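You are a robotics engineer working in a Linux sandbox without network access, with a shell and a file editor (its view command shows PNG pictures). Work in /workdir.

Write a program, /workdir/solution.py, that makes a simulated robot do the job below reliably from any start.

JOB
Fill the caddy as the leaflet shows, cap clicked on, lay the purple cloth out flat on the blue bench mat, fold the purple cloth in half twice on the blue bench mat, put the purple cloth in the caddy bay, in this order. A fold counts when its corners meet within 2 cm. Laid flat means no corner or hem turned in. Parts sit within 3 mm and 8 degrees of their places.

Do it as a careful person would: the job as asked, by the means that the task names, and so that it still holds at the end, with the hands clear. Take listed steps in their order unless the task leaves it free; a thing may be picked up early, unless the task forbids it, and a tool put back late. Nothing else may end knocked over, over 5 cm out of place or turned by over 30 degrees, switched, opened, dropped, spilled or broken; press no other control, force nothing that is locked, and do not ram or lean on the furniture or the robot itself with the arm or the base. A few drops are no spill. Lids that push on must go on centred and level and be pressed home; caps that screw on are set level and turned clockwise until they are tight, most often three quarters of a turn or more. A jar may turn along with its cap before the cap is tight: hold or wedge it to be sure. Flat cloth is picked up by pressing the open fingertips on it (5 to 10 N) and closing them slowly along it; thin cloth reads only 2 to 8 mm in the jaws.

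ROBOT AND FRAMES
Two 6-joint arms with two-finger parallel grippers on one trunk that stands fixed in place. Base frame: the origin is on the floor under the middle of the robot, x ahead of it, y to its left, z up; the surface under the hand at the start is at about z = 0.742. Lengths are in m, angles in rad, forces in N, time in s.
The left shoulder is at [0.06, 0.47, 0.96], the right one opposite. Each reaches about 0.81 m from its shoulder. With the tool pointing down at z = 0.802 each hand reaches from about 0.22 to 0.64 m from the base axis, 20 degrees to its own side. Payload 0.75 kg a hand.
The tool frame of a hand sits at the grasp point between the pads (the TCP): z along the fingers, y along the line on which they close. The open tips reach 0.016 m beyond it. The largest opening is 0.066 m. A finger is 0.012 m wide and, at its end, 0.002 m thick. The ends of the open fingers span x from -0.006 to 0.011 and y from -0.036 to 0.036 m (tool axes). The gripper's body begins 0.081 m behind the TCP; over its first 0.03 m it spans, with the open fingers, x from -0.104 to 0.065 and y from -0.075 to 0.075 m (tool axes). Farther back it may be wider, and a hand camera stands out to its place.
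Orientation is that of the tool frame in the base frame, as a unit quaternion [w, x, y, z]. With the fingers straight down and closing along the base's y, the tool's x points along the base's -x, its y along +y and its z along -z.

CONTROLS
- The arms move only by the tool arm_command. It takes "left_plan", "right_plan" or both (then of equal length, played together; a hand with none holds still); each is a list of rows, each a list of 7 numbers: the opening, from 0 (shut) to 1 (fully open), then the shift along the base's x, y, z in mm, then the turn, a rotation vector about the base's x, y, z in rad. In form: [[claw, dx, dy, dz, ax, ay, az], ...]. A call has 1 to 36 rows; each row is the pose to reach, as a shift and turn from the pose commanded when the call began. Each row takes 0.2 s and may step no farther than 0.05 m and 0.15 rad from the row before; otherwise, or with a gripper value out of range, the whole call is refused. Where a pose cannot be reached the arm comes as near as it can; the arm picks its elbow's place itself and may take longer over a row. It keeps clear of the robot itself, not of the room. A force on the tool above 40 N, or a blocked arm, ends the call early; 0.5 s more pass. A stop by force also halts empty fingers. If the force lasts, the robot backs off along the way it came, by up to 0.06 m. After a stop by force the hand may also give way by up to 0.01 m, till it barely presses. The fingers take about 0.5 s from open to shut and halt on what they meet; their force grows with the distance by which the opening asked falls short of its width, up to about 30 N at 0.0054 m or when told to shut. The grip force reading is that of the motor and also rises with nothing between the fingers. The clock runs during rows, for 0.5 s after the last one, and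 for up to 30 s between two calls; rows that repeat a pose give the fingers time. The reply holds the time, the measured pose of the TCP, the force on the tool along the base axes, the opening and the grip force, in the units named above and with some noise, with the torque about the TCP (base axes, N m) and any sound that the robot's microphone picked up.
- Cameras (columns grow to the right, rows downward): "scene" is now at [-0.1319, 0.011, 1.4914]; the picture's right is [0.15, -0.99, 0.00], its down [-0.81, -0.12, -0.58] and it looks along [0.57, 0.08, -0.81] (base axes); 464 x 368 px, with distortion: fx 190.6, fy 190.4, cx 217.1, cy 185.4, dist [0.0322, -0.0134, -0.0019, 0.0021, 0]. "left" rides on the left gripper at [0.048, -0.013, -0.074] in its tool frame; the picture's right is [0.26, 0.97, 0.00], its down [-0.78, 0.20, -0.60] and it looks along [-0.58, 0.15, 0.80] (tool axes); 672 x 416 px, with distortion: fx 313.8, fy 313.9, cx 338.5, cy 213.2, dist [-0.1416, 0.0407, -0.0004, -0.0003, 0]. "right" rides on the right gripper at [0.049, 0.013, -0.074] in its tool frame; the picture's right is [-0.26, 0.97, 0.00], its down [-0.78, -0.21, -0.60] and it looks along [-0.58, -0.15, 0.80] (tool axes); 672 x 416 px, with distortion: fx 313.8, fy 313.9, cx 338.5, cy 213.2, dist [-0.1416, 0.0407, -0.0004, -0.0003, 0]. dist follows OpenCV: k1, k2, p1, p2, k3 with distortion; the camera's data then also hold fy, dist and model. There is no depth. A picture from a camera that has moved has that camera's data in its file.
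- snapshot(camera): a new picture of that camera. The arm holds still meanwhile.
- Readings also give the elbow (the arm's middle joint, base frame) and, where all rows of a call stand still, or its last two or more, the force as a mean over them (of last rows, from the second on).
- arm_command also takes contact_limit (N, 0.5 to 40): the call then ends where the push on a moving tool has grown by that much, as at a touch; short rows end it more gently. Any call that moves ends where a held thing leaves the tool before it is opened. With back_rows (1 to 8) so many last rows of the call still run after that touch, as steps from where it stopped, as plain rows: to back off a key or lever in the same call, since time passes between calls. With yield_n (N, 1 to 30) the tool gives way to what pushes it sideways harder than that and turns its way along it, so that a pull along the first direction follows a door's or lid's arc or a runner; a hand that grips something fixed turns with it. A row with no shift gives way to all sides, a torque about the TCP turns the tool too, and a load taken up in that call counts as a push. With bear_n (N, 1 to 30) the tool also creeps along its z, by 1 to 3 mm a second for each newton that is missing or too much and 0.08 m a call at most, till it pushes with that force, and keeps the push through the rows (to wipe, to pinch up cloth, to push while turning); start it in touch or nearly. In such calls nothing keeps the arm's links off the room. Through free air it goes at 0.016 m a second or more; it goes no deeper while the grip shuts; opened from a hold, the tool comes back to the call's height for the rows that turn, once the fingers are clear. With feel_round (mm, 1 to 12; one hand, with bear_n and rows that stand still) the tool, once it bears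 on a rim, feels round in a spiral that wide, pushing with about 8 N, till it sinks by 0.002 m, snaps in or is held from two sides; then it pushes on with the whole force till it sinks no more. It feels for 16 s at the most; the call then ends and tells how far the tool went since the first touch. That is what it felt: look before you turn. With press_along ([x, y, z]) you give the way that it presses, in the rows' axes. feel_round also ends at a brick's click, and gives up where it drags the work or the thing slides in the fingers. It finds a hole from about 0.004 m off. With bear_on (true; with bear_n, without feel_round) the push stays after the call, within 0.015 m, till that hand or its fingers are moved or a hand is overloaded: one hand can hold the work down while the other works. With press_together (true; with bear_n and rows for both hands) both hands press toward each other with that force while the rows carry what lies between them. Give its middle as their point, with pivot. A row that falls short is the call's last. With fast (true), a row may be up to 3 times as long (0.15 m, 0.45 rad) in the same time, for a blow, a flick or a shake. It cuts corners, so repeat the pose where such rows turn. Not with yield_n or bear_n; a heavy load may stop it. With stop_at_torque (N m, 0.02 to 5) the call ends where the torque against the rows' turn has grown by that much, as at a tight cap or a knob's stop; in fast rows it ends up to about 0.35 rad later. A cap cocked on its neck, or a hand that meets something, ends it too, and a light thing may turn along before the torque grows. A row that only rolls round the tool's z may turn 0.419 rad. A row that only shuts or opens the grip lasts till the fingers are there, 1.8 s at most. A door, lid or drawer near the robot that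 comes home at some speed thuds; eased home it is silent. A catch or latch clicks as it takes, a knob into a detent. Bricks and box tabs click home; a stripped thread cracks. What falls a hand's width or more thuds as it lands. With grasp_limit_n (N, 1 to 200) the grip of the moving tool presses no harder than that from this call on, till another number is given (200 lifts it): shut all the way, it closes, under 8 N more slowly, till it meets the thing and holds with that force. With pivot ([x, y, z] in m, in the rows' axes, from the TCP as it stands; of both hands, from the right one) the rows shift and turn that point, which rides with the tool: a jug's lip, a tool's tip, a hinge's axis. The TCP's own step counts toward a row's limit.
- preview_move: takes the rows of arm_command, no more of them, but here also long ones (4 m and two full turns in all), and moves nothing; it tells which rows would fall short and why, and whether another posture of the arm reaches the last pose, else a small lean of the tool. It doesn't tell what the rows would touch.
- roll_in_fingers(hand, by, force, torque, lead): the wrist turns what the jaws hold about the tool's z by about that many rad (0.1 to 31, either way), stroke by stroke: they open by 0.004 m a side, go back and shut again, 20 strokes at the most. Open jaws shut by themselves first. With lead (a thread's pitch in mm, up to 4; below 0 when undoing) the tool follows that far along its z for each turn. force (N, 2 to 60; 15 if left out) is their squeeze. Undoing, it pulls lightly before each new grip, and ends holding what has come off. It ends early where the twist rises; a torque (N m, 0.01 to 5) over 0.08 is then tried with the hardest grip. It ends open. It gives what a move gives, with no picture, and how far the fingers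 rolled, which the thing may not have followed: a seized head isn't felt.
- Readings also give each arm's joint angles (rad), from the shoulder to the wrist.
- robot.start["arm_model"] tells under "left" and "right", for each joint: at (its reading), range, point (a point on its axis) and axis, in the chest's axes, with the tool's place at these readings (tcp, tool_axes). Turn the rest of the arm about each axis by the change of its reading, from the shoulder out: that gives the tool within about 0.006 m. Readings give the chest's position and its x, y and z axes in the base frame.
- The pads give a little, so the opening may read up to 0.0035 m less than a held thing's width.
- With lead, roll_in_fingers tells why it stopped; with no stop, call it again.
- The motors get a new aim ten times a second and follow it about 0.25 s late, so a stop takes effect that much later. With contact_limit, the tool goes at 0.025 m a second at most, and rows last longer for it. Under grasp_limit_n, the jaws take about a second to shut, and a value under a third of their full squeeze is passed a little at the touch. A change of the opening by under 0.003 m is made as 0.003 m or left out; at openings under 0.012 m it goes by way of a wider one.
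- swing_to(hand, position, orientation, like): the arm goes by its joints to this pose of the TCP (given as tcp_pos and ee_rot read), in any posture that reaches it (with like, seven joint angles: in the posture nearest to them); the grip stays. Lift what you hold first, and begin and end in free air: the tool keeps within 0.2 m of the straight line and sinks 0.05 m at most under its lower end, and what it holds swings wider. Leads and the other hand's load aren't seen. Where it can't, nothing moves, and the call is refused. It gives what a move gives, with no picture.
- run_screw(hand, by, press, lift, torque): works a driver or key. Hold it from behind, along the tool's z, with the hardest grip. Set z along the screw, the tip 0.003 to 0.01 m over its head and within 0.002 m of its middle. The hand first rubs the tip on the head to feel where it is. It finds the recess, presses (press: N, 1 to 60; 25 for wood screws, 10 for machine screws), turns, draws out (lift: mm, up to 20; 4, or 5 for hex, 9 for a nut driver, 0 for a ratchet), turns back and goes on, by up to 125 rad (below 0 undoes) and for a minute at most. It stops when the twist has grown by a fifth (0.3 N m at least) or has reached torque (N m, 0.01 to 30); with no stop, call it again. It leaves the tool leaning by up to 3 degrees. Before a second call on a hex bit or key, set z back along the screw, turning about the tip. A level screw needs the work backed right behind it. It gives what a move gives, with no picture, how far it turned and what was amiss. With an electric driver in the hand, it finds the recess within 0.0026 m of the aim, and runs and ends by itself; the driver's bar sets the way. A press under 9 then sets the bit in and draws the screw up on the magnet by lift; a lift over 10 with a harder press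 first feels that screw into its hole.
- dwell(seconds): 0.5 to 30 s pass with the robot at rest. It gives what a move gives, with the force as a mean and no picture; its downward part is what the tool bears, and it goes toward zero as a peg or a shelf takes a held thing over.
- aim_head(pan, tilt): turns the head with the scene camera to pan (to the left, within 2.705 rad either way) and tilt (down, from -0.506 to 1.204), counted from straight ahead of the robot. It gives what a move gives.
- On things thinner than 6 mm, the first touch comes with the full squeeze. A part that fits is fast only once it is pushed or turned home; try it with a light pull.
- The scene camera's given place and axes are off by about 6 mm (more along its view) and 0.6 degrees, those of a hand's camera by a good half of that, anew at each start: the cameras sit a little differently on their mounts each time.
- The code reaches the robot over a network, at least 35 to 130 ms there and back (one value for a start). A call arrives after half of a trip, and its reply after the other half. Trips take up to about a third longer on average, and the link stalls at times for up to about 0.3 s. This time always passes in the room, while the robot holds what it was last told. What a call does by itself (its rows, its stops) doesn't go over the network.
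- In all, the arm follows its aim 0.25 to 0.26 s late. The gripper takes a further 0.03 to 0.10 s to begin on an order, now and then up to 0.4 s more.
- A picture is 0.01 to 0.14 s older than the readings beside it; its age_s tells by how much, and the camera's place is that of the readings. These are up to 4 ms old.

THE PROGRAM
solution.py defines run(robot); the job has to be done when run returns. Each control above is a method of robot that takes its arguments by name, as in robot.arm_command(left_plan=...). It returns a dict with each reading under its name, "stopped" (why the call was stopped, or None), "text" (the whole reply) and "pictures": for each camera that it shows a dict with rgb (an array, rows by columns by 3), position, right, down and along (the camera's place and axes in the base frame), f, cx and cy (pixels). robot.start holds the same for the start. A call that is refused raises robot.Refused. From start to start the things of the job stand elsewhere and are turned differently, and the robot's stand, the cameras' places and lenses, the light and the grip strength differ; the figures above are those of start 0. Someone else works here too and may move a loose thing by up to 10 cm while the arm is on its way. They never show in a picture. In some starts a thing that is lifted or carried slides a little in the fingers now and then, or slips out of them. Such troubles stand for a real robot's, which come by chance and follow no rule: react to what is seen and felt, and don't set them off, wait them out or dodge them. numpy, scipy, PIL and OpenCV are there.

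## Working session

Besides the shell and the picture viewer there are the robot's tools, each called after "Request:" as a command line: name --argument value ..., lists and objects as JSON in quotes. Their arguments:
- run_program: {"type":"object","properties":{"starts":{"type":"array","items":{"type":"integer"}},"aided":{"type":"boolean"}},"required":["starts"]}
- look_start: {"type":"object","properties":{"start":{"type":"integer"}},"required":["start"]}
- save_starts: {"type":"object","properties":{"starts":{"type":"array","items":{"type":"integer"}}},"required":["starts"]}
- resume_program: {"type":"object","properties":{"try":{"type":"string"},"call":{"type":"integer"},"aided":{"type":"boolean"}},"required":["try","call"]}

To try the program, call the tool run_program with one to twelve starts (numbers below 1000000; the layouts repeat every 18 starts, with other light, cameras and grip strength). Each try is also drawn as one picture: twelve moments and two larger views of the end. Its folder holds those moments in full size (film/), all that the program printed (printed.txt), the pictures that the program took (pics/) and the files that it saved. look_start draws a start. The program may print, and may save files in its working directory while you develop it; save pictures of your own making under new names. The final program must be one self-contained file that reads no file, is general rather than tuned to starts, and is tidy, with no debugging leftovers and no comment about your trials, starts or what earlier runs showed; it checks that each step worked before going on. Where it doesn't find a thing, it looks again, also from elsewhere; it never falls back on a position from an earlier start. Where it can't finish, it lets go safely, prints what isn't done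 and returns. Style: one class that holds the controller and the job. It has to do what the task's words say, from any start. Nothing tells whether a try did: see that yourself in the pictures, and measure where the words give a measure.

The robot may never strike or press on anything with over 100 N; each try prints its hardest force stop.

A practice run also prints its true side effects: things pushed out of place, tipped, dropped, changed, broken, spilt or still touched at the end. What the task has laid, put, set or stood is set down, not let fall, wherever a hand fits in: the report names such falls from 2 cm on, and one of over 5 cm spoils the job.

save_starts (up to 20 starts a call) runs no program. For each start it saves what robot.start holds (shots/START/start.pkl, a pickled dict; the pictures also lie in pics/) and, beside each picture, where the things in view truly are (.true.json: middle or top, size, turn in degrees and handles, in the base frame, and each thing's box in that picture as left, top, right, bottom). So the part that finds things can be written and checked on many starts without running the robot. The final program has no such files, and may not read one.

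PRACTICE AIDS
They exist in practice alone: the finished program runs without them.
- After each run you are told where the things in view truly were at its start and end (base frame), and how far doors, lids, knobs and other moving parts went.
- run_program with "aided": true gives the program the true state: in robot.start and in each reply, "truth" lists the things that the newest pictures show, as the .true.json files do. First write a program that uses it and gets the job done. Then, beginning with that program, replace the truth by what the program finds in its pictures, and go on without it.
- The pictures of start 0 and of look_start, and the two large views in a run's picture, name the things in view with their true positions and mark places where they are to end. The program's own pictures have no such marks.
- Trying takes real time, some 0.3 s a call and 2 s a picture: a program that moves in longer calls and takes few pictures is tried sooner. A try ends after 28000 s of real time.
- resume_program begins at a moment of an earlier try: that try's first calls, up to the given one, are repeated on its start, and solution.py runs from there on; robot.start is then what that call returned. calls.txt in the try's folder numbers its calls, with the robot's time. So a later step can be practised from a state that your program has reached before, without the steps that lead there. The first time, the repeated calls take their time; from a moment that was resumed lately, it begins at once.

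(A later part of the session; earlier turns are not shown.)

```bash
cd /workdir; cat src/70_spread.py
```

```text
    # ------------------------------------------------------------ laying the cloth flat

    def sheet_place(self):
        """Where the middle of the flat cloth's near hem belongs."""
        x, y = self.belief[self.slots["mat"]][:2]
        return np.array([x - MAT_HALF[0] + 0.004, np.clip(0, y + 0.09, y + 0.175)])

    def lay_flat(self):
        """Work the cloth until it lies flat on the mat; return its corners."""
        curl, shortfall, dragged = 0.008, 0.006, False
        for attempt in range(1, 25):
            try:
                outline = self.find_cloth()
                corners = quadrangle(outline)
                if outline.area>0.8*CLOTH**2: print('ACT true',(np.linalg.norm(truec(self)-np.roll(truec(self),1,0),axis=1)*1000).round().astype(int),((truec(self)[:,2]-BENCH)*1000).round().astype(int))
                if outline.area > 0.92 * CLOTH ** 2:
                    if lies_flat(outline, corners, curl, shortfall) and outside(self.landmark("mat"), MAT_HALF, corners).max() < 0.006:
                        return corners
                    curl, shortfall = min(curl + 0.001, 0.014), min(shortfall + 0.0015, 0.012)
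                least = 0.02 if outline.area > 0.65 * CLOTH ** 2 else 0.12 if dragged else 0.25
                stuck = attempt % 5 == 0 and outline.area < 0.6 * CLOTH ** 2
                dragged = stuck or not self.hang_out(outline, least)
                if dragged:
                    self.drag_out(outline)
            except Trouble as trouble:
                print('TROUBLE',trouble)
                self.put_down()
        raise Trouble("the cloth does not lie flat on the mat")

    def freshness(self, corner):
        """Less for a corner each time that taking it has left it where it was."""
        return 0.4 ** sum(np.linalg.norm(corner.point - point) < 0.012 for point in self.spent)

    def corner_touches(self, side, corner, hem, flips=(0, 1)):
        """The ways to pinch a corner with the fingers closing along one of its hems, or nearly so."""
        along = corner.hems[hem]
        across = leftward(along) * np.sign(cross(along, corner.inward))
        for twist in (0, 0.3, -0.3):
            place = corner.point + (PINCH / 2 + 0.008) * along + (BITE + abs(twist) * PINCH / 2) * across
            found = self.touches(side, place, heading_of(across) + twist, flips=flips)
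            if found:
                break
        return found

    def aim_at_corner(self, side, touch, corner, hem):
        """Go over a corner and correct the touch's pose by a close look."""
        self.spent.append(corner.point)
        self.hover(side, touch)
        for seen in cloth_corners(self.close_up(side, corner.point)):
            if np.linalg.norm(seen.point - corner.point) < 0.022 and seen.inward @ corner.inward > 0.85:
                return min(self.corner_touches(side, seen, hem, [touch.flip]), default=touch,
                           key=lambda other: abs(other.lean - touch.lean)).pose
        return touch.pose

    def drag_out(self, outline):
        """Pinch a corner and drag the cloth by it to where both hands reach, which draws its hems straight."""
        side, hem = ("left", 1) if outline.centre[1] > -0.1 else ("right", 0)
        sign = SIGNS[side]
        goal = np.array([0.285, -0.045 * sign])

        def promise(corner):
            leading = unit(corner.point - outline.centre) @ unit(goal - outline.centre)
            shadow = np.roll(outline.shadow, 12 - corner.index)[:25].mean()
            return self.freshness(corner) * (0.1 + corner.score) * np.exp(2 * leading - 3 * shadow)
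        for corner in sorted(cloth_corners(outline), key=promise, reverse=True):
            for touch in self.corner_touches(side, corner, hem)[:1]:
                self.park(OTHER[side])
                report(self,'DRAG',[corner])
                self.pinch({side: self.aim_at_corner(side, touch, corner, hem)})
                heading = touch.heading + np.clip((1.1 * sign - touch.heading + np.pi) % (2 * np.pi) - np.pi, -1, 1)
                end = self.handiest({side: self.touches(side, goal, heading, flips=[touch.flip])})[side].pose
                detour = [shifted(end, (0.06, 0.26 * sign, 0.25))] * int(np.linalg.norm(corner.point - goal) < 0.12)
                way = [shifted(self.tool(side), UP * 0.015), *detour, shifted(end, UP * 0.025)]
                if self.clearance(self.obstacles(), hand_points(0.01), way) < 0.003:
                    way[1:-1] = [shifted(way[0], UP * 0.25), shifted(end, (0.06, 0.26 * sign, 0.25))]
                self.bring({side: way}, 0.02)
                self.cloth = goal + (0.06, 0.14 * sign)
                return self.unpinch({side: end}, 0.03 * bearing(heading - sign * np.pi / 2), 0)
        raise Trouble("no corner of the cloth can be reached")

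    def unpinch(self, poses, shift, spread):
        """Set pinched cloth down, spread the hands and open the fingers along it as they shift, so that the ridge lies flat."""
        shares = np.r_[0, 0, np.linspace(0.1, 1, 10)]
        spreads = np.outer(np.linspace(0.6, 1, 12), (0, spread, 0))
        self.press({side: tilted(pose, 0.045 * np.sign(pose[:3, 1] @ shift)) for side, pose in poses.items()}, 4)
        print('ACT tilt',[round(float(self.tool(side)[2,1]*np.sign(pose[:3,1]@shift)),3) for side,pose in poses.items()],[rel(self,side,[int(np.argmin(np.linalg.norm(truec(self)-self.tips(side),axis=1)))],unit(shift[:2]))[0] for side in poses if self.robot.snapshot(camera=side)])
        self.bear({side: np.c_[np.outer(shares, shift) + SIGNS[side] * spreads, 0 * spreads] for side in poses},
                  dict.fromkeys(poses, shares * PINCH / OPENING), 4)
        self.lift(poses)

    def hang_out(self, outline, least):
        """Take both ends of a hem, let the cloth hang and lay it down again; False if no hem promises enough and can be taken."""
        def promise(hem):
            just_held = np.linalg.norm((hem.ends[0].point + hem.ends[1].point) / 2 - self.last_hem) < 0.07
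            return hem.score * np.prod([self.freshness(end) for end in hem.ends]) * (0.1 if just_held else 1 + 0.5 * abs(hem.along[1]))
        for hem in sorted((hem for hem in cloth_hems(outline) if promise(hem) > least), key=promise, reverse=True):
            inwards = hem.along @ (0.3, -1) > 0
            ends = dict(zip(SIDES, (0, 1) if inwards else (1, 0)))
            shift = np.array([-0.068 if inwards else 0.058, 0, 0])
            try:
                touches = self.handiest({side: self.corner_touches(side, hem.ends[end], 1 - end, [0]) for side, end in ends.items()})
                lifting = self.plan(self.lifting(touches["left"].place, touches["right"].place))
                laying, landings = self.laying(shift)
            except Trouble:
                print('ACT skip')
                continue
            report(self,f'HANG {"in" if inwards else "out"} {promise(hem):.2f}',hem.ends)
            order = sorted(SIDES, key=lambda side: -np.linalg.norm((self.tool(side) - PARKED[side])[:3, 3]))
            self.pinch({side: self.aim_at_corner(side, touches[side], hem.ends[ends[side]], 1 - ends[side]) for side in order})
            self.bring({side: lifting[side] + laying[side][:1] for side in SIDES}, 0.025)
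            self.take_reading(self.robot.dwell(seconds=1.5))
            hanging(self)
            self.bring({side: laying[side][1:-1] for side in SIDES}, 0.012)
            self.bring({side: laying[side][-1:] for side in SIDES}, 0.006, free=False)
            self.last_hem = (self.tips("left") + self.tips("right"))[:2] / 2 + 0.077 * unit(shift[:2])
            self.cloth = self.last_hem - CLOTH / 2 * unit(shift[:2])
            self.unpinch({side: landing.pose for side, landing in landings.items()}, shift, 0.009)
            self.spent = []
            return True
        return False

    def lifting(self, left, right):
        """The stations on the way up with a hem that is taken at two places."""
        yaw = (heading_of(right - left) + 1.5 * np.pi) % (2 * np.pi) - 1.5 * np.pi
        centre, start, goal = (left + right) / 2, np.linalg.norm(right - left) / 2, self.sheet_place() + (0.17, 0)
        return [self.between_hands(centre + share * (goal - centre), 0.08 + 0.12 * share, yaw - share * (yaw + np.pi / 2),
                                   start + share * (max(start, 0.125) - start)) for share in (0.2, 0.6, 1)]

    def laying(self, shift):
        """The paths that trail a hanging cloth's lower hem on to the mat and lay the cloth down taut, and the touches at their ends."""
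        edge, y = self.sheet_place()
        for far in np.arange(max(edge + 0.345, 0.58), 0.5, -0.005):
            if self.from_leaflet(np.outer((-0.5, 0, 0.5), (0, CLOTH)) + (far, y)).min() > 0.005:
                break
        for short in np.arange(0, 0.07, 0.012):
            start, end = (far + 0.015 - short, max(far - 0.267, edge + 0.1, 0.308)) if shift[0] < 0 else (0.185, min(far, 0.58) - 0.083 - short)
            way = np.sign(shift[0])
            steps = ((start, 0.29), (start, 0.258), (start + 0.035 * way, 0.235), (start + 0.12 * way, 0.17), (end - 0.025 * way, 0.08),
                     (end + 0.019 * way + 0.003, 0.036), (end + 0.002 * way, 0.008))
            try:
                landings = self.handiest({side: self.touches(side, (end, y + SIGNS[side] * HANG_HALF), -SIGNS[side] * np.pi / 2,
                                                             shift[:2], flips=[0]) for side in SIDES})
                print('ACT lay',round(start,3),round(end,3))
                return self.plan([self.between_hands(np.array([x, y]), height, -np.pi / 2, HANG_HALF, np.clip(3 * (x - 0.48), 0, 0.3))
                                  for x, height in steps]), landings
            except Trouble:
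                continue
        raise Trouble("there is no room to lay the cloth down")

    def from_leaflet(self, places):
        """How far places lie from the leaflet's foot."""
        return outside(self.leaflet @ frame((LEAFLET_FOOT / 2, 0, 0)), (LEAFLET_FOOT / 2, LEAFLET_HALF), places)
```

```bash
cd /workdir; cat src/80_fold.py; cat dev/mk.sh; cat dev/ed.py
```

```text
    # ------------------------------------------------------------ folding

    def folding_place(self):
        """Where the cloth folded once suits both hands best: the near end of its open hem, and that hem's direction."""
        angle, x, y = (grid.ravel() for grid in np.meshgrid(
            np.arange(0.1, 1.3, 0.05), np.arange(0.2, 0.4, 0.005), np.arange(-0.2, 0.2, 0.005)))
        along, across = np.c_[np.sin(angle), np.cos(angle)], np.c_[np.cos(angle), -np.sin(angle)]

        def spot(far, wide):
            return np.c_[x, y] + (far * along + wide * across) * CLOTH / 2

        def reach(side, far, wide):
            return np.linalg.norm(spot(far, wide) - self.arms[side].points[0][:2], axis=1)
        margins = [x - 0.245, 0.588 - reach("left", 0.1, 0.1), 0.69 - reach("left", 1.9, 0.95),
                   0.735 - reach("right", 1.85, 0.95), 0.68 - reach("right", 1.5, 0.85),
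                   self.from_leaflet(spot(2, 1)) - 0.005, self.from_leaflet(spot(2.4, 0.5)),
                   np.linalg.norm(spot(0, 1.5) - self.parts["bottle"][:2, 3], axis=1) - 0.09]
        for far in (0, 1, 2):
            margins += [0.012 - outside(self.landmark("mat"), MAT_HALF, spot(far, wide)) for wide in (0, 1)]
            margins += [outside(self.landmark("caddy"), CADDY_HALF, spot(far / 2, 1)) - 0.025]
        best = np.argmin(np.exp(-np.array(margins) / 0.008).sum(0) + 0.5 * (angle - 0.9) ** 2)
        return spot(0, 0)[best], along[best]

    def aim_at_middle(self, side, touch, hem):
        """Go over a hem's middle and correct the touch by a close look at the hem and its ends."""
        middle, along = hem.mean(0), unit(hem[1] - hem[0])
        self.hover(side, touch, height=0.075)
        outline = self.close_up(side, middle, 0.19)
        offsets = outline.points[outline.seen] - middle
        ends = [offsets[np.linalg.norm(offsets + middle - end, axis=1) < 0.04] @ along for end in hem]
        slide = (np.percentile(ends[0], 20) + np.percentile(ends[1], 80)) / 2 if min(map(len, ends)) > 25 else 0.0
        nearest = offsets[np.argmin(np.linalg.norm(offsets, axis=1))]
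        print('ACT slide',round(slide*1000,1),[len(e) for e in ends])
        touch.pose = shifted(touch.pose, (*(nearest + (slide - nearest @ along) * along), 0))

    def fold_once(self, corners, near, along):
        """Lift the sheet by the middles of its side hems and lay it down doubled; the right hand keeps its hold."""
        hems = {"left": corners[:2], "right": corners[2:]}
        inward = {side: unit((hems[OTHER[side]] - hems[side]).sum(0)) for side in SIDES}
        touches = self.handiest({side: self.touches(side, hems[side].mean(0) + 0.014 * inward[side], heading_of(inward[side]), flips=[0])
                                 for side in SIDES})
        for side in SIDES:
            self.aim_at_middle(side, touches[side], hems[side])
        half = np.linalg.norm(carry(touches["left"].pose, TIP) - carry(touches["right"].pose, TIP)) / 2
        across, centre, yaw, end_yaw = -leftward(along), corners.mean(0), heading_of(inward["left"]), heading_of(-along)
        end = near + CLOTH / 2 * along + (CLOTH / 2 - 0.012) * across
        stations = [self.between_hands(centre + share * (end - 0.185 * across - centre), 0.16 - 0.015 * share, yaw + share * (end_yaw - yaw), half)
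                    for share in np.linspace(0, 1, 4)]
        stations += [self.between_hands(end - back * across, height, end_yaw, half, -0.3 * (height < 0.05)) for back, height in DOUBLING]
        paths = self.plan(stations)
        self.pinch({side: touch.pose for side, touch in touches.items()})
        self.bring(paths)
        self.cloth = near + CLOTH / 2 * (along + across / 2)
        self.release(["left"])
        self.lift(["left"])

    def outer_corner(self, outline, place, along, across):
        """The outermost corner of the layers near a place, whose hems run from it in these two directions."""
        points = outline.points[outline.seen & (np.linalg.norm(outline.points - place, axis=1) < 0.045)]
        if len(points) < 12:
            raise Trouble("a corner of the folded cloth is not in its place")
        normals = np.array([-leftward(along), leftward(across)]) * -np.sign(cross(along, across))
        return np.linalg.solve(normals, np.percentile(points @ normals.T, 8, axis=0))

    def straddles(self, side, corner, along, across, depth=STRADDLE):
        """The ways to set the open fingertips on either side of a corner, whose hems run from it in these two directions."""
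        found = []
        for twist in (0, -0.18, 0.18, -0.35, 0.35):
            inward = bearing(heading_of(along + across) + twist)[:2]
            place = corner + depth * (inward @ across * along + inward @ along * across)
            for touch in self.touches(side, place, heading_of(inward), gap=OPENING, flips=[0]):
                touch.cost += 2 * abs(touch.lean - 0.4) + 8 * abs(twist)
                found.append(touch)
        return found

    def stays_behind(self, side, patch):
        """Whether the hand's camera sees cloth on a patch of the mat."""
        view = self.look(side)
        pixels = project(view, patch, self.tool(side) @ self.arms[side].mount)
        shown = sample(view.clear, pixels)
        print('ACT stayed',round(shown @ sample(view.maps["purple"], pixels) / (shown.sum() + 1),2),round(shown.mean(),2),self.gap(side))
        return shown @ sample(view.maps["purple"], pixels) > 0.2 * (shown.sum() + 1)

    def corner_ways(self, near, along, crease):
        """How the left hand takes the near corners while the right one holds the crease."""
        across = -leftward(along)
        return self.handiest({"left": self.straddles("left", near, along, across),
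                              "right": self.holds("right", crease, heading_of(along) - 0.3, -0.6 * across, 80)})

    def take_corners(self, near, along):
        """Squeeze both layers up from either side of their near corner; if one stays, set the other back and try again."""
        across = -leftward(along)
        inward, ways = unit(along + across), self.corner_ways(near, along, self.tips("right"))
        self.bring({"right": [ways["right"].pose]})
        for deeper in (0, 0.003, 0.003):
            self.hover("left", ways["left"], OPENING)
            corner = self.outer_corner(self.close_up("left", near), near, along, across)
            print('ACT lean',ways['left'].lean,(corner-near)*1000)
            pose = shifted(ways["left"].pose, (*(corner - near + deeper * inward), 0))
            self.pinch({"left": pose}, OPENING)
            self.bring({"left": [shifted(self.tool("left"), (*(0.03 * along + 0.01 * across), 0.03))]})
            patch = lattice(above(corner, 0.002), (*(0.02 * along), 0), (*(0.02 * across), 0), spacing=0.002)
            phase(self,'raised',along,across,corner)
            if not self.stays_behind("left", patch):
                return
            self.go("left", shifted(pose, UP * 0.008), step=0.015)
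            self.release(["left"], 0.7)
            self.lift(["left"], 0.04)
        raise Trouble("the lower layer's corner does not come up")

    def crossing(self, start, crease, far, along):
        """The paths that carry the held corners on to the far ones, and the crease as nearly level with them as its hand reaches."""
        across, heading = -leftward(along), heading_of(along)
        for short in (0.03, 0.042, 0.054, 0.066):
            ends = far + 0.030 * across - 0.038 * along, crease + along * ((far - crease) @ along - short)
            try:
                print('ACT short',short)
                return self.plan([{
                    "left": self.holds("left", above(start + share * (ends[0] - start), height), heading + (share - 0.5) * np.pi / 2,
                                       0.3 * across * (1 - share) + 0.55 * share * (across - along)),
                    "right": self.holds("right", above(crease + share * (ends[1] - crease), height + 0.006),
                                        heading - np.pi * min(share + 0.04, 1), -0.45 * across, 80)} for share, height in CROSSING])
            except Trouble:
                continue
        raise Trouble("the hands cannot make the second fold")

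    def pat(self, side, place, heading):
        """Press a ridge that the fingers have left down again."""
        for touch in self.touches(side, place, heading, gap=0.012, flips=[0])[:1]:
            self.hover(side, touch, 0.012, 0.045)
            self.press({side: touch.pose}, 3)
            self.lift([side])

    def fold_again(self, near, along):
        """Carry the near end of the doubled cloth over to its far end: its crease in the right hand, its corners in the left."""
        across, crease, views = -leftward(along), self.tips("right")[:2], []
        for corner in (near + CLOTH * along, near):
            self.travel("left", self.viewpoint("left", ring(corner, 0.06), np.arange(-1.2, 1.3, 0.4)), grip=1.0)
            views.append(self.look("left"))
        outline = cloth_outline(views)
        if outline is None:
            raise Trouble("the folded cloth is not to be seen")
        near, far = self.outer_corner(outline, near, along, across), self.outer_corner(outline, near + CLOTH * along, -along, across)
        length, along = np.linalg.norm(far - near), unit(far - near)
        across = -leftward(along)
        spots = (outline.points[outline.seen] - near) @ np.c_[along, across]
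        widths = [np.ptp(spots[np.abs(spots[:, 0] - middle) < 0.015, 1]) for middle in (0.06, length - 0.04) if np.abs(spots[:, 0] - middle).min() < 0.015]
        mism(self,f'half {length:.3f} {np.round(widths,3)}')
        if not 0.28 < length < 0.315:
            raise Trouble("the corners of the first fold do not meet")
        phase(self,'half',along,across,far)
        self.take_corners(near, along)
        self.bring(self.crossing(self.tips("left")[:2], crease, far, along))
        self.cloth = far + CLOTH / 4 * (across - along)
        phase(self,'held',along,across,far)
        self.release(["right"], 0.3)
        self.release(["left"], 0.55)
        self.move({side: [shifted(self.tool(side), UP * 0.02 - 0.04 * self.tool(side)[:3, 2])] for side in SIDES}, step=0.015)
        phase(self,'gone',along,across,far)
        self.park("right")
        self.pat("left", far + 0.014 * across - 0.025 * along, heading_of(across - along))
        phase(self,'patted',along,across,far)
        return along

    def find_packet(self, along):
        """The corners of the twice folded cloth, anticlockwise from its open one."""
        outline = self.find_cloth()
        corners = quadrangle(outline, heading_of(along))
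        sides = np.linalg.norm(corners - np.roll(corners, 1, 0), axis=1)
        mism(self,'packet'); uv(self,along,-leftward(along),corners[0])
        print('ACT packet',(sides*1000).round(),(cKDTree(outline.points).query(corners)[0]*1000).round())
        if np.abs(sides - CLOTH / 2 - 0.004).max() > 0.02 or outside(self.landmark("mat"), MAT_HALF, corners).max() > 0.035:
            raise Trouble("the cloth is not neatly folded")
        return corners
#!/bin/sh
cd /workdir; cat src/*.py dev/rec.py dev/cl.py dev/$1.py > solution.py; python3 -m py_compile solution.py && echo built
def sub(f,a,b):
    s=open(f).read(); assert s.count(a)==1,(f,a,s.count(a)); open(f,'w').write(s.replace(a,b))
def between(f,a,b,new):
    s=open(f).read(); i=s.index(a); j=s.index(b,i) if b else len(s); open(f,'w').write(s[:i]+new+s[j:])
G,V,CV,R,P,C,S,F,W,J=['/workdir/src/'+n+'.py' for n in('10_geom','20_vision','30_cloth_vision','40_robot','50_parts','60_cloth','70_spread','80_fold','85_stow','90_job')]
```

```bash
cd /workdir; cat src/60_cloth.py src/30_cloth_vision.py
```

```text
    # ------------------------------------------------------------ seeing the cloth

    def survey_left(self):
        """Learn how the left arm truly stands."""
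        mat = self.landmark("mat")
        sights = [(carry(mat, (-0.22, 0.3, 0)), (-0.6, -0.3)), (carry(mat, (-0.02, 0.3, 0)), (0.3, 0.6)),
                  (carry(mat, (-0.15, -0.05, 0)), (0.2, 0.5)), (self.landmark("caddy")[:3, 3], (-0.4, 0, 0.4))]
        self.park("right")
        self.calibrate("left", [self.viewpoint("left", ring(point, 0.1), swings) for point, swings in sights])

    def viewpoint(self, side, points, swings):
        """The pose from which the hand's camera sees most of these points on the bench, and steeply."""
        arm, points = self.arms[side], np.c_[points, np.full(len(points), BENCH)]
        lens = self.make_view(side, arm.first_picture)
        clear = cv2.erode(finger_mask(lens, arm.mount, OPENING, 4), np.ones((21, 21), np.uint8), borderValue=0)
        centre, options = (points.min(0) + points.max(0)) / 2, []
        for swing, lean, rise, height in product(swings, np.arange(-0.3, 0.85, 0.1), (0.1, 0.3), (0.27, 0.33, 0.39)):
            camera = tool_pose((0, 0, 0), self.heading(side, centre) + swing, lean) @ arm.mount
            ray = camera[:3, :3] @ (0, -rise, 1)
            camera = frame(centre + ray * height / ray[2], camera[:3, :3])
            past_trunk = points[:, 0] + (camera[0, 3] - points[:, 0]) * (TRUNK_TOP - BENCH) / height > TRUNK_FRONT + 0.015
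            shown = sample(clear, project(lens, points, camera)) * past_trunk
            options.append((shown.mean() - 0.4 * np.linalg.norm(ray[:2] / ray[2]), camera @ np.linalg.inv(arm.mount)))
        obstacles = self.obstacles(arm=OTHER[side])
        for _, pose in sorted(options, key=lambda option: -option[0]):
            if self.reaches(side, pose) and self.clearance(obstacles, hand_points(OPENING), [pose]) > 0.025:
                return pose
        raise Trouble("there is no way to look at the cloth")

    def view_cloth(self, side, centre):
        """Take pictures of the cloth from above until its whole outline is seen."""
        views, wanted = [], ring(centre, 0.16)
        self.park(OTHER[side])
        for swings in ((-0.7, -0.4), (0.4, 0.7), *[np.arange(-1.2, 1.3, 0.4)] * 2):
            self.travel(side, self.viewpoint(side, wanted, swings), grip=1.0)
            views.append(self.look(side))
            outline = cloth_outline(views)
            if outline is None or (len(views) > 1 and outline.seen.mean() > 0.99):
                break
            unseen = outline.points[~outline.seen]
            wanted = np.vstack([outline.points[::8 if len(views) == 1 else 40], unseen, unseen + 0.03 * unit(unseen - outline.centre)])
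        seen_cloth(self, views, outline)
        return outline

    def find_cloth(self):
        """The cloth's outline: looked for where it was last, then with the head, then all over the bench."""
        for place in (self.cloth, None, (0.35, 0.0), (0.4, 0.3), (0.4, -0.3)):
            if place is None:
                for side in SIDES:
                    self.park(side)
                glimpse = cloth_outline([self.snapshot("scene")], cell=0.003)
                place = glimpse and glimpse.centre
            outline = None if place is None else self.view_cloth("left" if place[1] > -0.12 else "right", np.array(place))
            if outline:
                self.cloth = outline.centre
                return outline
        raise Trouble("the cloth is nowhere to be seen")

    def close_up(self, side, place, reach=0.12):
        """The cloth's outline round a place, from close by and as the arm's readings place it."""
        view = self.look(side)
        view.pose = self.tool(side) @ self.arms[side].mount
        outline = cloth_outline([view], place - reach, place + reach, 0.001)
        if outline is None or np.linalg.norm(outline.points[outline.seen] - place, axis=1).min(initial=1) > 0.025:
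            raise Trouble("the cloth is not where it was")
        return outline

    # ------------------------------------------------------------ handling the cloth

    def tips(self, side):
        return carry(self.tool(side), TIP)

    def holds_cloth(self, side):
        return 0.0008 < self.gap(side) < 0.016

    def touches(self, side, place, heading, stroke=(0, 0), gap=PINCH, flips=(0, 1)):
        """The ways to set the fingertips on a place, closing across a heading, and draw them along; the handiest first."""
        obstacles, points, found = self.obstacles(), hand_points(gap), []
        for flip, lean in product(flips, np.arange(-0.6, 0.65, 0.1)):
            pose = hold_pose(above(place, 0.002), heading, flip, lean)
            way = [shifted(pose, lift) for lift in (UP * 0.07, UP * 0.004, (*stroke, 0.004), (*stroke, 0.07))]
            room = self.clearance(obstacles, points, way, 0.035) if self.reaches(side, *way) else 0
            if room > 0.003:
                cost = abs(lean - 0.1 * (-1) ** flip) + 0.15 * abs(posture(self.arms[side], pose)[5]) + 2 * ramp(room, 0.011, 0.003)
                found.append(SimpleNamespace(pose=pose, place=place, heading=heading, flip=flip, lean=lean, cost=cost))
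        return sorted(found, key=lambda touch: touch.cost)

    def holds(self, side, point, heading, aim, count=40):
        """The ways to hold cloth at a point, first those where the fingers slant most nearly by a level vector."""
        obstacles, points, found = self.obstacles(), hand_points(0.01), []
        wanted = np.arcsin([bearing(heading)[:2] @ aim, cross(bearing(heading), aim)])
        for cost, lean, tilt in sorted((np.abs(slant - wanted) @ (1, 1.5), *slant)
                                       for slant in product(np.arange(-1.0, 1.05, 0.1), repeat=2)):
            pose = hold_pose(point, heading, self.arms[side].flip, lean, tilt)
            if self.reaches(side, pose) and self.clearance(obstacles, points, [shifted(pose, UP * 0.01)]) > 0.012:
                found.append(SimpleNamespace(pose=pose, cost=cost))
                if len(found) == count:
                    break
        return found

    @staticmethod
    def handiest(options):
        """The handiest of each hand's ways that leave room between the hands."""
        points = hand_points(PINCH)
        for ways in sorted(product(*options.values()), key=lambda ways: sum(way.cost for way in ways)):
            hands = [carry(way.pose, points) for way in ways]
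            if len(hands) == 1 or cKDTree(hands[0]).query(hands[1], distance_upper_bound=HAND_ROOM)[0].min() > HAND_ROOM:
                return dict(zip(options, ways))
        raise Trouble("the hands cannot get there")

    def between_hands(self, centre, height, yaw, half, lead=0.0):
        """The ways to hold cloth taut along a yaw, from left to right, with the fingers slanting to its left by lead."""
        along = bearing(yaw)[:2]
        return {side: self.holds(side, above(centre - sign * half * along, height), yaw + (sign < 0) * np.pi,
                                 0.15 * sign * along + lead * leftward(along)) for side, sign in zip(SIDES, (1, -1))}

    def plan(self, stations):
        """Each hand's path through stations, from the ways to be at each."""
        stations = [self.handiest(options) for options in stations]
        return {side: [station[side].pose for station in stations] for side in stations[0]}

    def bring(self, paths, step=0.015, free=True):
        """Carry the cloth along paths, going on after a harmless stop, and check that the fingers still hold it."""
        for _ in range(3):
            done = self.move(paths, step, free=free)
            if min(self.gap(side) for side in paths) < 0.0008 or "force" in (self.reading["stopped"] or ""):
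                break
            misses = np.max([[np.linalg.norm((self.tool(side) - pose)[:3, 3]) for pose in path] for side, path in paths.items()], 0)
            if done or misses[-1] < 0.015:
                return
            paths = {side: path[min(np.argmin(misses) + 1, len(path) - 1):] for side, path in paths.items()}
        raise Trouble("the cloth was not carried all the way")

    def hover(self, side, touch, gap=PINCH, height=0.06):
        self.arms[side].flip = touch.flip
        self.travel(side, shifted(touch.pose, UP * height), grip=gap / OPENING)

    def bear(self, changes, grips=None, force=6, **options):
        """Keep the fingertips pressed down through rows of shifts and turns about them."""
        commands = {}
        for side, rows in changes.items():
            arm = self.arms[side]
            tips = chain(arm, arm.command)[0] @ frame(TIP)
            commands[side] = [joint_angles(arm, nudge(tips, row) @ frame(-TIP), arm.command)[0] for row in rows]
        return self.send(commands, grips, bear_n=force, press_along=[0, 0, -1], **options)

    def press(self, poses, force=6):
        """Set the fingertips down and press them on the cloth, each pair as level as its pose asks."""
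        self.move({side: [shifted(pose, UP * 0.015)] for side, pose in poses.items()}, step=0.015)
        self.move({side: [shifted(pose, UP * -0.007)] for side, pose in poses.items()}, step=0.006, free=False)
        print('     down',[((self.tool(side)-pose)[:3,3]*1000).round(1) for side,pose in poses.items()])
        if max(np.linalg.norm((self.tool(side) - pose)[:3, 3]) for side, pose in poses.items()) > 0.02:
            raise Trouble("the fingers did not get down to the cloth")
        self.bear({side: np.zeros((4, 6)) for side in poses}, force=force)
        for _ in range(3):
            errors = {side: self.tool(side)[2, 1] - pose[2, 1] for side, pose in poses.items() if self.gap(side) > 0.02}
            turns = {side: np.cross(UP, self.tool(side)[:3, 1]) * (error + 0.004 * np.sign(error))
                     for side, error in errors.items() if abs(error) > 0.007}
            if turns:
                self.bear({side: [np.r_[0, 0, 0, change]] * 3 for side, change in turns.items()}, force=force)

    def lift(self, sides, height=0.07):
        self.move({side: [shifted(self.tool(side), UP * height)] for side in sides}, step=0.015)

    def pinch(self, poses, span=PINCH):
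        """Press the open fingertips on the cloth, close them slowly along it and lift it; an empty hand tries again, tilted."""
        for force, tilt in ((6, 0), (8, 0.035), (8, -0.035)):
            if tilt:
                self.move({side: [shifted(pose, UP * 0.03)] for side, pose in poses.items()}, grips=dict.fromkeys(poses, span / OPENING))
            self.press({side: tilted(pose, tilt) for side, pose in poses.items()}, force)
            for _ in range(4):
                gaps = {side: self.gap(side) for side in poses}
                count = int(max(gaps.values()) / 0.0045) + 1
                grips = {side: np.r_[np.linspace(gap / OPENING, 0, count + 1)[1:], 0] for side, gap in gaps.items()}
                if self.bear({side: np.zeros((count + 1, 6)) for side in poses}, grips, force):
                    break
            self.lift(poses, 0.03)
            print('    pinched',[self.gap(side) for side in poses])
            poses = {side: pose for side, pose in poses.items() if self.gap(side) < 0.001}
            if not poses:
                return
        raise Trouble("the pinch took no cloth")

    def release(self, sides, opening=0.45):
        self.send({side: [self.arms[side].command] * 4 for side in sides}, dict.fromkeys(sides, np.arange(1, 5) / 4 * opening))

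    def put_down(self):
        """Lower any cloth that the hands hold, clear of the trunk, let go of it and rise."""
        holding = [side for side in SIDES if self.holds_cloth(side)]
        if holding:
            x, _, z = np.min([self.tips(side) for side in holding], 0)
            shift = (np.clip(0.33 - x, 0, max(z - BENCH - 0.035, 0)), 0, min(BENCH + 0.035 - z, 0))
            self.move({side: [shifted(self.tool(side), shift)] for side in holding}, step=0.02, contact_limit=15)
            self.release(holding)
        low = [side for side in SIDES if self.tips(side)[2] < BENCH + 0.06]
        if low:
            self.lift(low)


def cloth_outline(views, low=(0.08, -0.6), high=(0.76, 0.7), cell=0.0015):
    """The cloth's outline on the bench, anticlockwise in even steps, and where the pictures confirm it."""
    grid = ground_grid(low, high, cell, BENCH + 0.002)
    cloth, bare = 0.0, 0.0
    for view in views:
        pixels = project(view, grid)
        weight = sample(view.clear, pixels) * (0.3 / np.linalg.norm(grid - view.pose[:3, 3], axis=-1)) ** 3
        purple = sample(view.maps["purple"], pixels)
        cloth = cloth + weight * purple
        bare = bare + weight * (1 - purple) * sample(np.maximum(view.maps["mat"], view.maps["light"]), pixels)
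    mask = (cloth > 1.2 * bare + 0.01).astype(np.uint8)
    contours = cv2.findContours(cv2.morphologyEx(mask, cv2.MORPH_OPEN, np.ones((3, 3), np.uint8)),
                                cv2.RETR_EXTERNAL, cv2.CHAIN_APPROX_NONE)[0]
    contour = max(contours, key=cv2.contourArea, default=None)
    if contour is None or cv2.contourArea(contour) * cell ** 2 < 0.001:
        return None
    points = gaussian_filter1d(contour[:, 0, ::-1] * cell + low, 1.0, axis=0, mode="wrap")
    lengths = np.r_[0, np.cumsum(np.linalg.norm(np.roll(points, -1, 0) - points, axis=1))]
    points = np.transpose([np.interp(np.arange(0, lengths[-1], STITCH), lengths[:-1], values, period=lengths[-1])
                           for values in points.T])
    along = unit(np.roll(points, -2, 0) - np.roll(points, 2, 0))
    outward = np.c_[along[:, 1], -along[:, 0]]
    seen = sample(bare.astype(np.float32), ((points + 0.005 * outward - low) / cell)[:, ::-1]) > 0.01
    return SimpleNamespace(points=points + cell / 2 * outward, seen=seen, shadow=shadow_beside(views, points, outward),
                           area=cv2.contourArea(contour) * cell ** 2,
                           centre=np.argwhere(cv2.drawContours(0 * mask, [contour], 0, 1, -1)).mean(0) * cell + low)


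def shadow_beside(views, points, outward):
    """How much darker the bench is just outside an outline: little by a thin hem, more by a thick fold."""
    probes = points[:, None] + outward[:, None] * np.array([0.005, 0.008, 0.021, 0.026])[:, None]
    pixels = [project(view, np.dstack([probes, np.full(probes.shape[:2], BENCH)])) for view in views]
    shown = np.array([(sample(view.clear, at).min(1) > 0.99) & (np.ptp(sample(view.maps["mat"], at)[:, 1:], axis=1) < 0.4)
                      for view, at in zip(views, pixels)])
    drops = np.array([np.log(sample(view.rgb, at).sum(-1) + 20) @ (-0.5, -0.5, 0.5, 0.5) for view, at in zip(views, pixels)])
    return np.sum(np.clip(drops, -0.1, 0.4) * shown, 0) / np.maximum(shown.sum(0), 1)


def cloth_corners(outline):
    """The points of an outline that may be corners, best first, each with its hems' directions and straight lengths."""
    points, count = outline.points, len(outline.points)
    ahead, behind = unit(np.roll(points, -6, 0) - points), unit(np.roll(points, 6, 0) - points)
    bend = np.pi - np.arctan2(cross(ahead, behind), np.sum(ahead * behind, 1)) % (2 * np.pi)
    corners = []
    for index in np.flatnonzero((bend > 0.8) & (bend == maximum_filter1d(bend, 11, mode="wrap"))):
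        hems, runs, anchors = [], [], []
        for way in (1, -1):
            stretch = points[(index + way * np.arange(2, count // 2)) % count]
            seen = np.cumprod(outline.seen[(index + way * np.arange(2, count // 2)) % count])
            run = 6
            while run < seen.sum() and np.abs(cross(stretch[:run] - stretch[0], unit(stretch[run] - stretch[0]))).max() < 0.0025:
                run += 1
            near = stretch[:min(run - 1, 20)]
            direction = np.linalg.svd(near - near.mean(0))[2][0]
            hems.append(direction * np.sign(direction @ (near[-1] - near[0])))
            runs.append((run + 2) * STITCH * seen[5])
            anchors.append(near.mean(0))
        angle = np.arctan2(cross(*hems), hems[0] @ hems[1])
        if not 0.35 < angle < 2.3:
            continue
        point = anchors[0] + hems[0] * cross(anchors[1] - anchors[0], hems[1]) / cross(*hems)
        blunt = np.linalg.norm(point - points[index])
        score = (np.exp(-((angle - 1.48) / 0.3) ** 2 / 2) * ramp(blunt, 0.012, 0.003)
                 * np.prod(0.3 + 0.7 * ramp(np.array(runs), 0.015, 0.06)))
        corners.append(SimpleNamespace(point=point if blunt < 0.005 else points[index], index=index, hems=np.array(hems),
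                                       runs=np.array(runs), angle=angle, score=score, inward=unit(hems[0] + hems[1])))
    return sorted(corners, key=lambda corner: -corner.score)

def cloth_hems(outline):
    """Pairs of corners, anticlockwise, that may be the ends of one hem, best first."""
    hems, count = [], len(outline.points)
    for first, second in permutations(cloth_corners(outline), 2):
        stretch = (first.index + np.arange((second.index - first.index) % count)) % count
        length, along = np.linalg.norm(second.point - first.point), unit(second.point - first.point)
        bow = np.abs(cross(outline.points[stretch] - first.point, along)).max()
        score = ((first.score * second.score) ** 0.25 * ramp(length, 0.15, 0.27) * ramp(length, 0.33, 0.3)
                 * ramp(bow, 0.11, 0.03) * np.exp(-10 * max(outline.shadow[stretch].mean(), 0)))
        hems.append(SimpleNamespace(ends=(first, second), length=length, along=along, bow=bow, score=score))
    return sorted(hems, key=lambda hem: -hem.score)


def quadrangle(outline, heading=0.0):
    """The corners of the four straight sides that fit an outline best, anticlockwise from the far left one along a heading."""
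    yaw = heading + (np.radians(cv2.minAreaRect(outline.points.astype(np.float32))[2] + 45) - heading) % (np.pi / 2) - np.pi / 4
    tips = np.argmax(outline.points @ bearing(yaw + np.pi / 4 + np.arange(4) * np.pi / 2)[:, :2].T, 0)
    lines = []
    for start, end in zip(tips, np.roll(tips, -1)):
        side = np.roll(outline.points, -start, 0)[:(end - start) % len(outline.points) + 1]
        lines.append(cv2.fitLine(side.astype(np.float32), cv2.DIST_L1, 0, 1e-5, 1e-4).reshape(2, 2).astype(float))
    return np.array([anchor + along * cross(last_anchor - anchor, last) / (cross(along, last) + 1e-9)
                     for (along, anchor), (last, last_anchor) in zip(lines, np.roll(lines, 1, 0))])


def lies_flat(outline, corners, curl, shortfall):
    """Whether an outline is the cloth's full square, with no corner or hem turned in."""
    sides = np.linalg.norm(corners - np.roll(corners, 1, 0), axis=1)
    blunt = cKDTree(outline.points).query(corners)[0]
    print('FLAT?',(sides*1000).round(),(blunt*1000).round())
    return outline.area > 0.96 * CLOTH ** 2 and outline.seen.mean() > 0.9 and sides.min() > CLOTH - shortfall and blunt.max() < curl
```

```bash
cd /workdir; cat src/10_geom.py
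```

```text
"""Fill the cleaning caddy, then spread the purple cloth, fold it twice and stow it."""
from functools import partial
from itertools import permutations, product
from types import SimpleNamespace

import cv2
import numpy as np
from scipy.ndimage import gaussian_filter1d, maximum_filter1d
from scipy.spatial import cKDTree
from scipy.spatial.transform import Rotation

SIDES, OTHER, SIGNS = ("left", "right"), {"left": "right", "right": "left"}, {"left": 1, "right": -1}
UP = np.array([0.0, 0.0, 1.0])

# The bench and its things (m). The caddy's x axis points from its bay to its sockets.
BENCH = 0.742
MAT_HALF = np.array([0.29, 0.34])
CADDY_HALF = np.array([0.135, 0.100])
RIM_HEIGHT, DIVIDER_HEIGHT, FOAM_HEIGHT, FLOOR_HEIGHT = 0.030, 0.029, 0.0278, 0.004
FOAM_NEAR, FOAM_FAR, FOAM_SIDE = 0.0674, 0.1325, 0.0975
BAY_MIDDLE, BAY_HALF = -0.034, 0.097
SOCKETS = {"bottle": (0.1001, 0.060, 0.0157), "tube": (0.1001, 0.0, 0.0117), "brush": (0.1001, -0.060, 0.0087)}
PROFILES = {  # From the foot up: radius and height in mm, and the colour of the surface that begins there.
    "bottle": [(15, 0, "azure"), (15, 27.6, "light"), (15.4, 27.7, "light"), (15.4, 66, "azure"), (15, 66.1, "azure"),
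               (15, 70.2, "azure"), (9.6, 74.4, "light"), (9.6, 86.5, "light"), (6, 86.8, "light"), (6, 98, "light")],
    "tube": [(11, 0, "light"), (11, 31.5, "light"), (11.4, 31.6, "light"), (11.4, 62.2, "light"), (11, 62.3, "light"),
             (11, 71.9, "green"), (12, 72, "green"), (12, 84, "green")],
    "brush": [(8, 0, "orange"), (8, 60, "orange"), (6.4, 65.8, "light"), (6.1, 76, "dark"), (9, 95.6, "dark"),
              (7, 103, "dark")],
    "cap": [(12.5, 0, "light"), (12.5, 28, "light")],
}
GRIP_HEIGHTS = {"bottle": 0.053, "tube": 0.057, "brush": 0.053, "cap": 0.021}
MARKS = {"bottle": ("azure", 0.014), "tube": ("green", 0.078), "brush": ("orange", 0.03), "cap": ("light", 0.014)}
CAP_SEAT, STAND_OFF, TILT = 0.073, 0.075, 0.26
LEAFLET_HALF, LEAFLET_TOP, LEAFLET_FOOT = 0.21, np.array([0.134, 0.0, 0.265]), 0.193
CLOTH, STITCH = 0.295, 0.002
PINCH, BITE, STRADDLE = 0.044, 0.012, 0.021
HANG_HALF = CLOTH / 2 - BITE + 0.002
CROSSING = ((0.3, 0.085), (0.5, 0.10), (0.7, 0.08), (0.9, 0.04), (1, 0.018))  # The share of the way, and the height.
TOWING = ((0, 0.17, 0.075), (-0.005, 0.06, 0.085), (-0.012, -0.02, 0.08), (-0.035, -0.066, 0.05), (-0.042, -0.075, 0.024))
DOUBLING = ((0.18, 0.135), (0.11, 0.107), (0.035, 0.04), (0, 0.018))  # From the crease's place, and above the bench.

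# The robot.
JOINTS = [0, 1, 3, 4, 5, 6]
UPPER_ARM, FOREARM, HAND, ELBOW_CRANK = 0.3058, 0.300, 0.1996, 0.1955
EASY_RANGE = np.array([(-2.6, -1.5, 0.65, -2.2, 0.22, -2.85), (2.6, 1.15, 3.0, 2.2, 2.1, 2.85)])
DEAD_BAND = np.array([0.005, 0.013, 0.005, 0.002, 0.002, 0.003])
STIFFNESS = np.array([150.0, 260.0, 300.0, 80.0, 110.0, 40.0])
GREY = np.array([0.977, 1.015, 1.008])
TRUNK_FRONT, TRUNK_TOP, HAND_ROOM = 0.158, 0.865, 0.026
OPENING, TIP = 0.066, np.array([0.003, 0.0, 0.016])
FINGER_EDGE = np.array([[13.1, 11.8, -8.0], [8.3, 0.5, 16.8], [-1.6, 0.1, 15.6], [-17.7, 4.4, -30.0]]) / 1000
FINGER_BULK = np.array([[8.3, 2.5, 16.8], [8.3, 0, 16.8], [-1.6, 0, 15.6], [-1.6, 2.5, 15.6], [-25, 6, -50],
                        [16, 5, -50], [15, 19, -21], [15, 40, -30], [15, 50, -48], [-22, 50, -48]]) / 1000
ARM_ERRORS = np.r_[0.025, 0.02, 0.025, 0.06, 0.04, 0.06, 0.04, 0.05, 0.04, [0.0015] * 3, [0.004] * 3]
POSE_NOISE = np.r_[[0.0012] * 3, [0.004] * 3]


class Trouble(Exception):
    """A step could not be done."""


class Slipped(Trouble):
    """The held part has left the fingers."""


# ---------------------------------------------------------------- geometry

def unit(vectors):
    vectors = np.asarray(vectors, float)
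    return vectors / np.maximum(np.linalg.norm(vectors, axis=-1, keepdims=True), 1e-12)


def cross(first, second):
    """The cross product of level vectors."""
    return first[..., 0] * second[..., 1] - first[..., 1] * second[..., 0]


def heading_of(vector):
    return np.arctan2(vector[1], vector[0])


def bearing(angles):
    """Level unit vectors at these headings."""
    angles = np.asarray(angles, float)
    return np.stack([np.cos(angles), np.sin(angles), 0 * angles], -1)


def turn(vector):
    """The rotation matrix of a rotation vector."""
    return cv2.Rodrigues(np.array(vector, float))[0]


def frame(position=(0, 0, 0), axes=np.eye(3)):
    pose = np.eye(4)
    pose[:3, :3], pose[:3, 3] = axes, position
    return pose


def flat_frame(place):
    """The frame of a thing that stands on the bench at (x, y, yaw)."""
    return frame((place[0], place[1], BENCH), turn(UP * place[2]))


def carry(pose, points):
    return np.asarray(points, float) @ pose[:3, :3].T + pose[:3, 3]


def nudge(pose, change):
    """Shift a pose, and turn it about its own origin, both along the base's axes."""
    return frame(pose[:3, 3] + change[:3], turn(change[3:]) @ pose[:3, :3])


def shifted(pose, shift):
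    return frame(pose[:3, 3] + shift, pose[:3, :3])


def difference(start, end):
    """The change that nudges one pose to another."""
    return np.r_[end[:3, 3] - start[:3, 3], Rotation.from_matrix(end[:3, :3] @ start[:3, :3].T).as_rotvec()]


def tool_pose(position, heading=0.0, lean=0.0, roll=0.0):
    """Fingers down and leaning out towards a heading, then rolled about their own axis."""
    return frame(position, turn(UP * heading) @ turn((0, -lean, 0)) @ turn(UP * roll) @ np.diag([-1.0, 1.0, -1.0]))


def slopes(function, at, step=1e-5):
    """A function's value, and its derivatives along the last axis."""
    value = function(at)
    return value, np.stack([(function(at + step * axis) - value) / step for axis in np.eye(len(at))], -1)


def chain(arm, angles):
    """The tool's pose and the arm's Jacobian at these joint angles."""
    pose, points, axes = np.eye(4), [], []
    for point, axis, angle in zip(arm.points, arm.axes, angles - arm.home):
        points.append(carry(pose, point))
        axes.append(pose[:3, :3] @ axis)
        swing = turn(axis * angle)
        pose = pose @ frame(point - swing @ point, swing)
    pose = pose @ arm.home_pose
    return pose, np.vstack([np.cross(axes, pose[:3, 3] - np.array(points)).T, np.transpose(axes)])


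def bent_chain(arm, angles, errors):
    """The tool's pose with the joints' offsets, their sag under the arm's weight and the hand's own offset."""
    true_angles = angles + errors[:6]
    true_angles[[1, 2, 4]] -= errors[6:9] * chain(arm, angles)[1][2, [1, 2, 4]]
    pose, jacobian = chain(arm, true_angles)
    return pose @ nudge(np.eye(4), errors[9:]), jacobian


def joint_angles(arm, pose, guess, errors=np.zeros(15)):
    """The angles that bring the tool nearest to a pose, and by how much they miss it."""
    angles = np.array(guess, float)
    for _ in range(40):
        reached, jacobian = bent_chain(arm, angles, errors)
        miss = difference(reached, pose)
        if np.abs(miss).max() < 2e-5:
            break
        step = np.linalg.solve(jacobian.T @ jacobian + 1e-4 * np.eye(6), jacobian.T @ miss)
        angles = np.clip(angles + step * min(1.0, 0.3 / max(np.abs(step).max(), 1e-9)), *arm.limits.T)
    return angles, np.linalg.norm(miss[:3]) + 0.1 * np.linalg.norm(miss[3:])


def posture(arm, pose):
    """The joint angles of a pose, with the elbow up and the wrist bent down."""
    x, y, z = pose[:3, 3] - HAND * pose[:3, 2] - arm.points[1]
    bend = np.arccos(np.clip((x * x + y * y + z * z - UPPER_ARM ** 2 - FOREARM ** 2) / (2 * UPPER_ARM * FOREARM), -1, 1))
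    upper = np.arctan2(np.hypot(x, y), z) - np.arctan2(FOREARM * np.sin(bend), UPPER_ARM + FOREARM * np.cos(bend))
    wrist = (turn(UP * np.arctan2(y, x)) @ turn((0, upper + bend, 0))).T @ pose[:3, :3]
    mirror = np.sign(arm.axes[0, 2])
    return np.array([mirror * np.arctan2(y, x), upper - ELBOW_CRANK, bend + ELBOW_CRANK,
                     mirror * np.arctan2(wrist[1, 2], wrist[0, 2]), np.arccos(np.clip(wrist[2, 2], -1, 1)),
                     mirror * np.arctan2(wrist[2, 1], -wrist[2, 0])])


def lattice(corner, *sides, spacing=0.01):
    """Points that fill a line, a parallelogram or a block, from one corner and the sides that meet there."""
    points = np.array([corner], float)
    for side in np.array(sides, float):
        steps = np.linspace(0, 1, int(np.linalg.norm(side) / spacing) + 2)
        points = (points[:, None] + steps[:, None] * side).reshape(-1, 3)
    return points


def hand_points(gap):
    """Points on the fingers, their rail, the wrist and the two camera mounts, in the tool's frame."""
    blocks = [((-0.028, 0.028), max(0.063, gap / 2 + 0.044), (-0.105, -0.075)), ((-0.104, -0.04), 0.023, (-0.13, -0.083)),
              ((0.04, 0.065), 0.025, (-0.09, -0.066)), ((-0.025, 0.025), 0.025, (-0.2, -0.12))]
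    pieces = [lattice((x[0], -y, z[0]), (x[1] - x[0], 0, 0), (0, 2 * y, 0), (0, 0, z[1] - z[0]), spacing=0.019) for x, y, z in blocks]
    for share in np.linspace(0, 1, 11):
        section = lattice((-0.004 - 0.026 * share, gap / 2, 0.016 - 0.097 * share), (0.013 + 0.035 * share, 0, 0),
                          (0, 0.003 + 0.04 * share, 0), spacing=0.016)
        pieces += [section, section * (1, -1, 1)]
    return np.vstack(pieces)


def trunk_points():
    """Points on the front of the trunk's top."""
    return lattice((TRUNK_FRONT + 0.01, -0.6, TRUNK_TOP), (-0.1, 0, 0), (0, 1.2, 0), spacing=0.05)


def leaflet_points():
    """Points on the leaflet's easel, in the frame of its lower front edge."""
    corner, across = np.array([0, -LEAFLET_HALF, 0]), np.array([0, 2 * LEAFLET_HALF, 0])
    back = LEAFLET_TOP - (LEAFLET_FOOT, 0, 0)
    ends = [lattice(corner + end + share * LEAFLET_TOP, ((1 - share) * LEAFLET_FOOT, 0, 0))
            for end in (0, across) for share in np.linspace(0, 1, 27)]
    return np.vstack([lattice(corner, across, LEAFLET_TOP), lattice(corner + (LEAFLET_FOOT, 0, 0), across, back), *ends])


def caddy_walls():
    """Points on each of the caddy's four walls and on its divider."""
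    ends = [side[:2] for side in rectangle_sides(0.001 - CADDY_HALF, CADDY_HALF - 0.001)]
    ends.append(np.array([(FOAM_NEAR - 0.002, -FOAM_SIDE), (FOAM_NEAR - 0.002, FOAM_SIDE)]))
    return [lattice((*start, RIM_HEIGHT), (*(end - start), 0), -UP * RIM_HEIGHT, spacing=0.006) for start, end in ends]


def caddy_points():
    """Points on the caddy's walls and its foam block."""
    foam = lattice((FOAM_NEAR, -FOAM_SIDE, FOAM_HEIGHT), (FOAM_FAR - FOAM_NEAR, 0, 0), (0, 2 * FOAM_SIDE, 0))
    return np.vstack([*caddy_walls(), foam])


def profile_of(name):
    """A part's radii, heights and colours."""
    radii, heights, colours = zip(*PROFILES[name])
    return np.array(radii) / 1000, np.array(heights) / 1000, colours


def part_points(name):
    """Points on a part's surface."""
    radii, heights, _ = profile_of(name)
    levels = np.r_[heights, np.arange(0, heights[-1], 0.008)]
    rings = np.interp(levels, heights, radii)[:, None, None] * bearing(np.arange(12) * np.pi / 6)
    return (rings + levels[:, None, None] * UP).reshape(-1, 3)


def opening_for(name):
    """How far the fingers open to go over a part."""
    return 2 * profile_of(name)[0][0] + 0.024


def squared(in_hand):
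    """A part's frame in the hand, turned about its axis so that its y runs from pad to pad."""
    up = in_hand[:3, 2]
    across = unit(np.array([0, 1, 0]) - up[1] * up)
    return frame(in_hand[:3, 3], np.c_[np.cross(across, up), across, up])


def centred(in_hand):
    """A part's frame in the hand once the pads have pushed it into their middle."""
    return squared(frame(in_hand[:3, 3] * (1, 0, 1), np.outer(unit(in_hand[:3, 2] * (1, 0, 1)), UP)))


def pose_to_hold(in_hand, foot, heading, tilt=0.0):
    """The tool's pose, at a heading, that holds a part with its foot at a point, upright or tilted back."""
    return frame(foot, turn(UP * heading) @ turn((0, -tilt, 0))) @ np.linalg.inv(squared(in_hand))


def rectangle_sides(low, high):
    """A rectangle's sides, anticlockwise, with their outward normals."""
    corners = np.array([high, (low[0], high[1]), low, (high[0], low[1])])
    return zip(corners, np.roll(corners, -1, 0), np.array([(0, 1), (-1, 0), (0, -1), (1, 0)]))


def hold_pose(point, heading, flip, lean, tilt=0.0):
    """The tool's pose with the fingertips at a point, closing across a heading, leaning along it and tilted to its left."""
    slanted = turn(UP * heading) @ turn((tilt, 0, 0))
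    return frame(point, slanted) @ tool_pose((0, 0, 0), 0, lean, flip * np.pi) @ frame(-TIP)


def tilted(pose, angle):
    """A tool's pose turned about its fingertips so that the one on its y side goes down."""
    return pose @ frame(TIP, turn((angle, 0, 0))) @ frame(-TIP)


def leftward(vector):
    """A level vector turned a quarter turn to the left."""
    return np.array([-vector[1], vector[0]])


def above(place, height):
    """The point at a height over a place on the bench."""
    return np.array([place[0], place[1], BENCH + height])


def ring(centre, radius):
    """Places on the bench all round a centre."""
    return np.asarray(centre)[:2] + radius * bearing(np.arange(24) * np.pi / 12)[:, :2]


def outside(pose, half, places):
    """How far places lie outside a rectangle on the bench; below zero inside it."""
    beyond = np.abs((places - pose[:2, 3]) @ pose[:2, :2]) - half
    return np.linalg.norm(np.maximum(beyond, 0), axis=-1) + np.minimum(beyond.max(-1), 0)


PARKED = {"left": tool_pose((0.3, 0.48, 1.01)), "right": tool_pose((0.3, -0.5, 1.01))}
```

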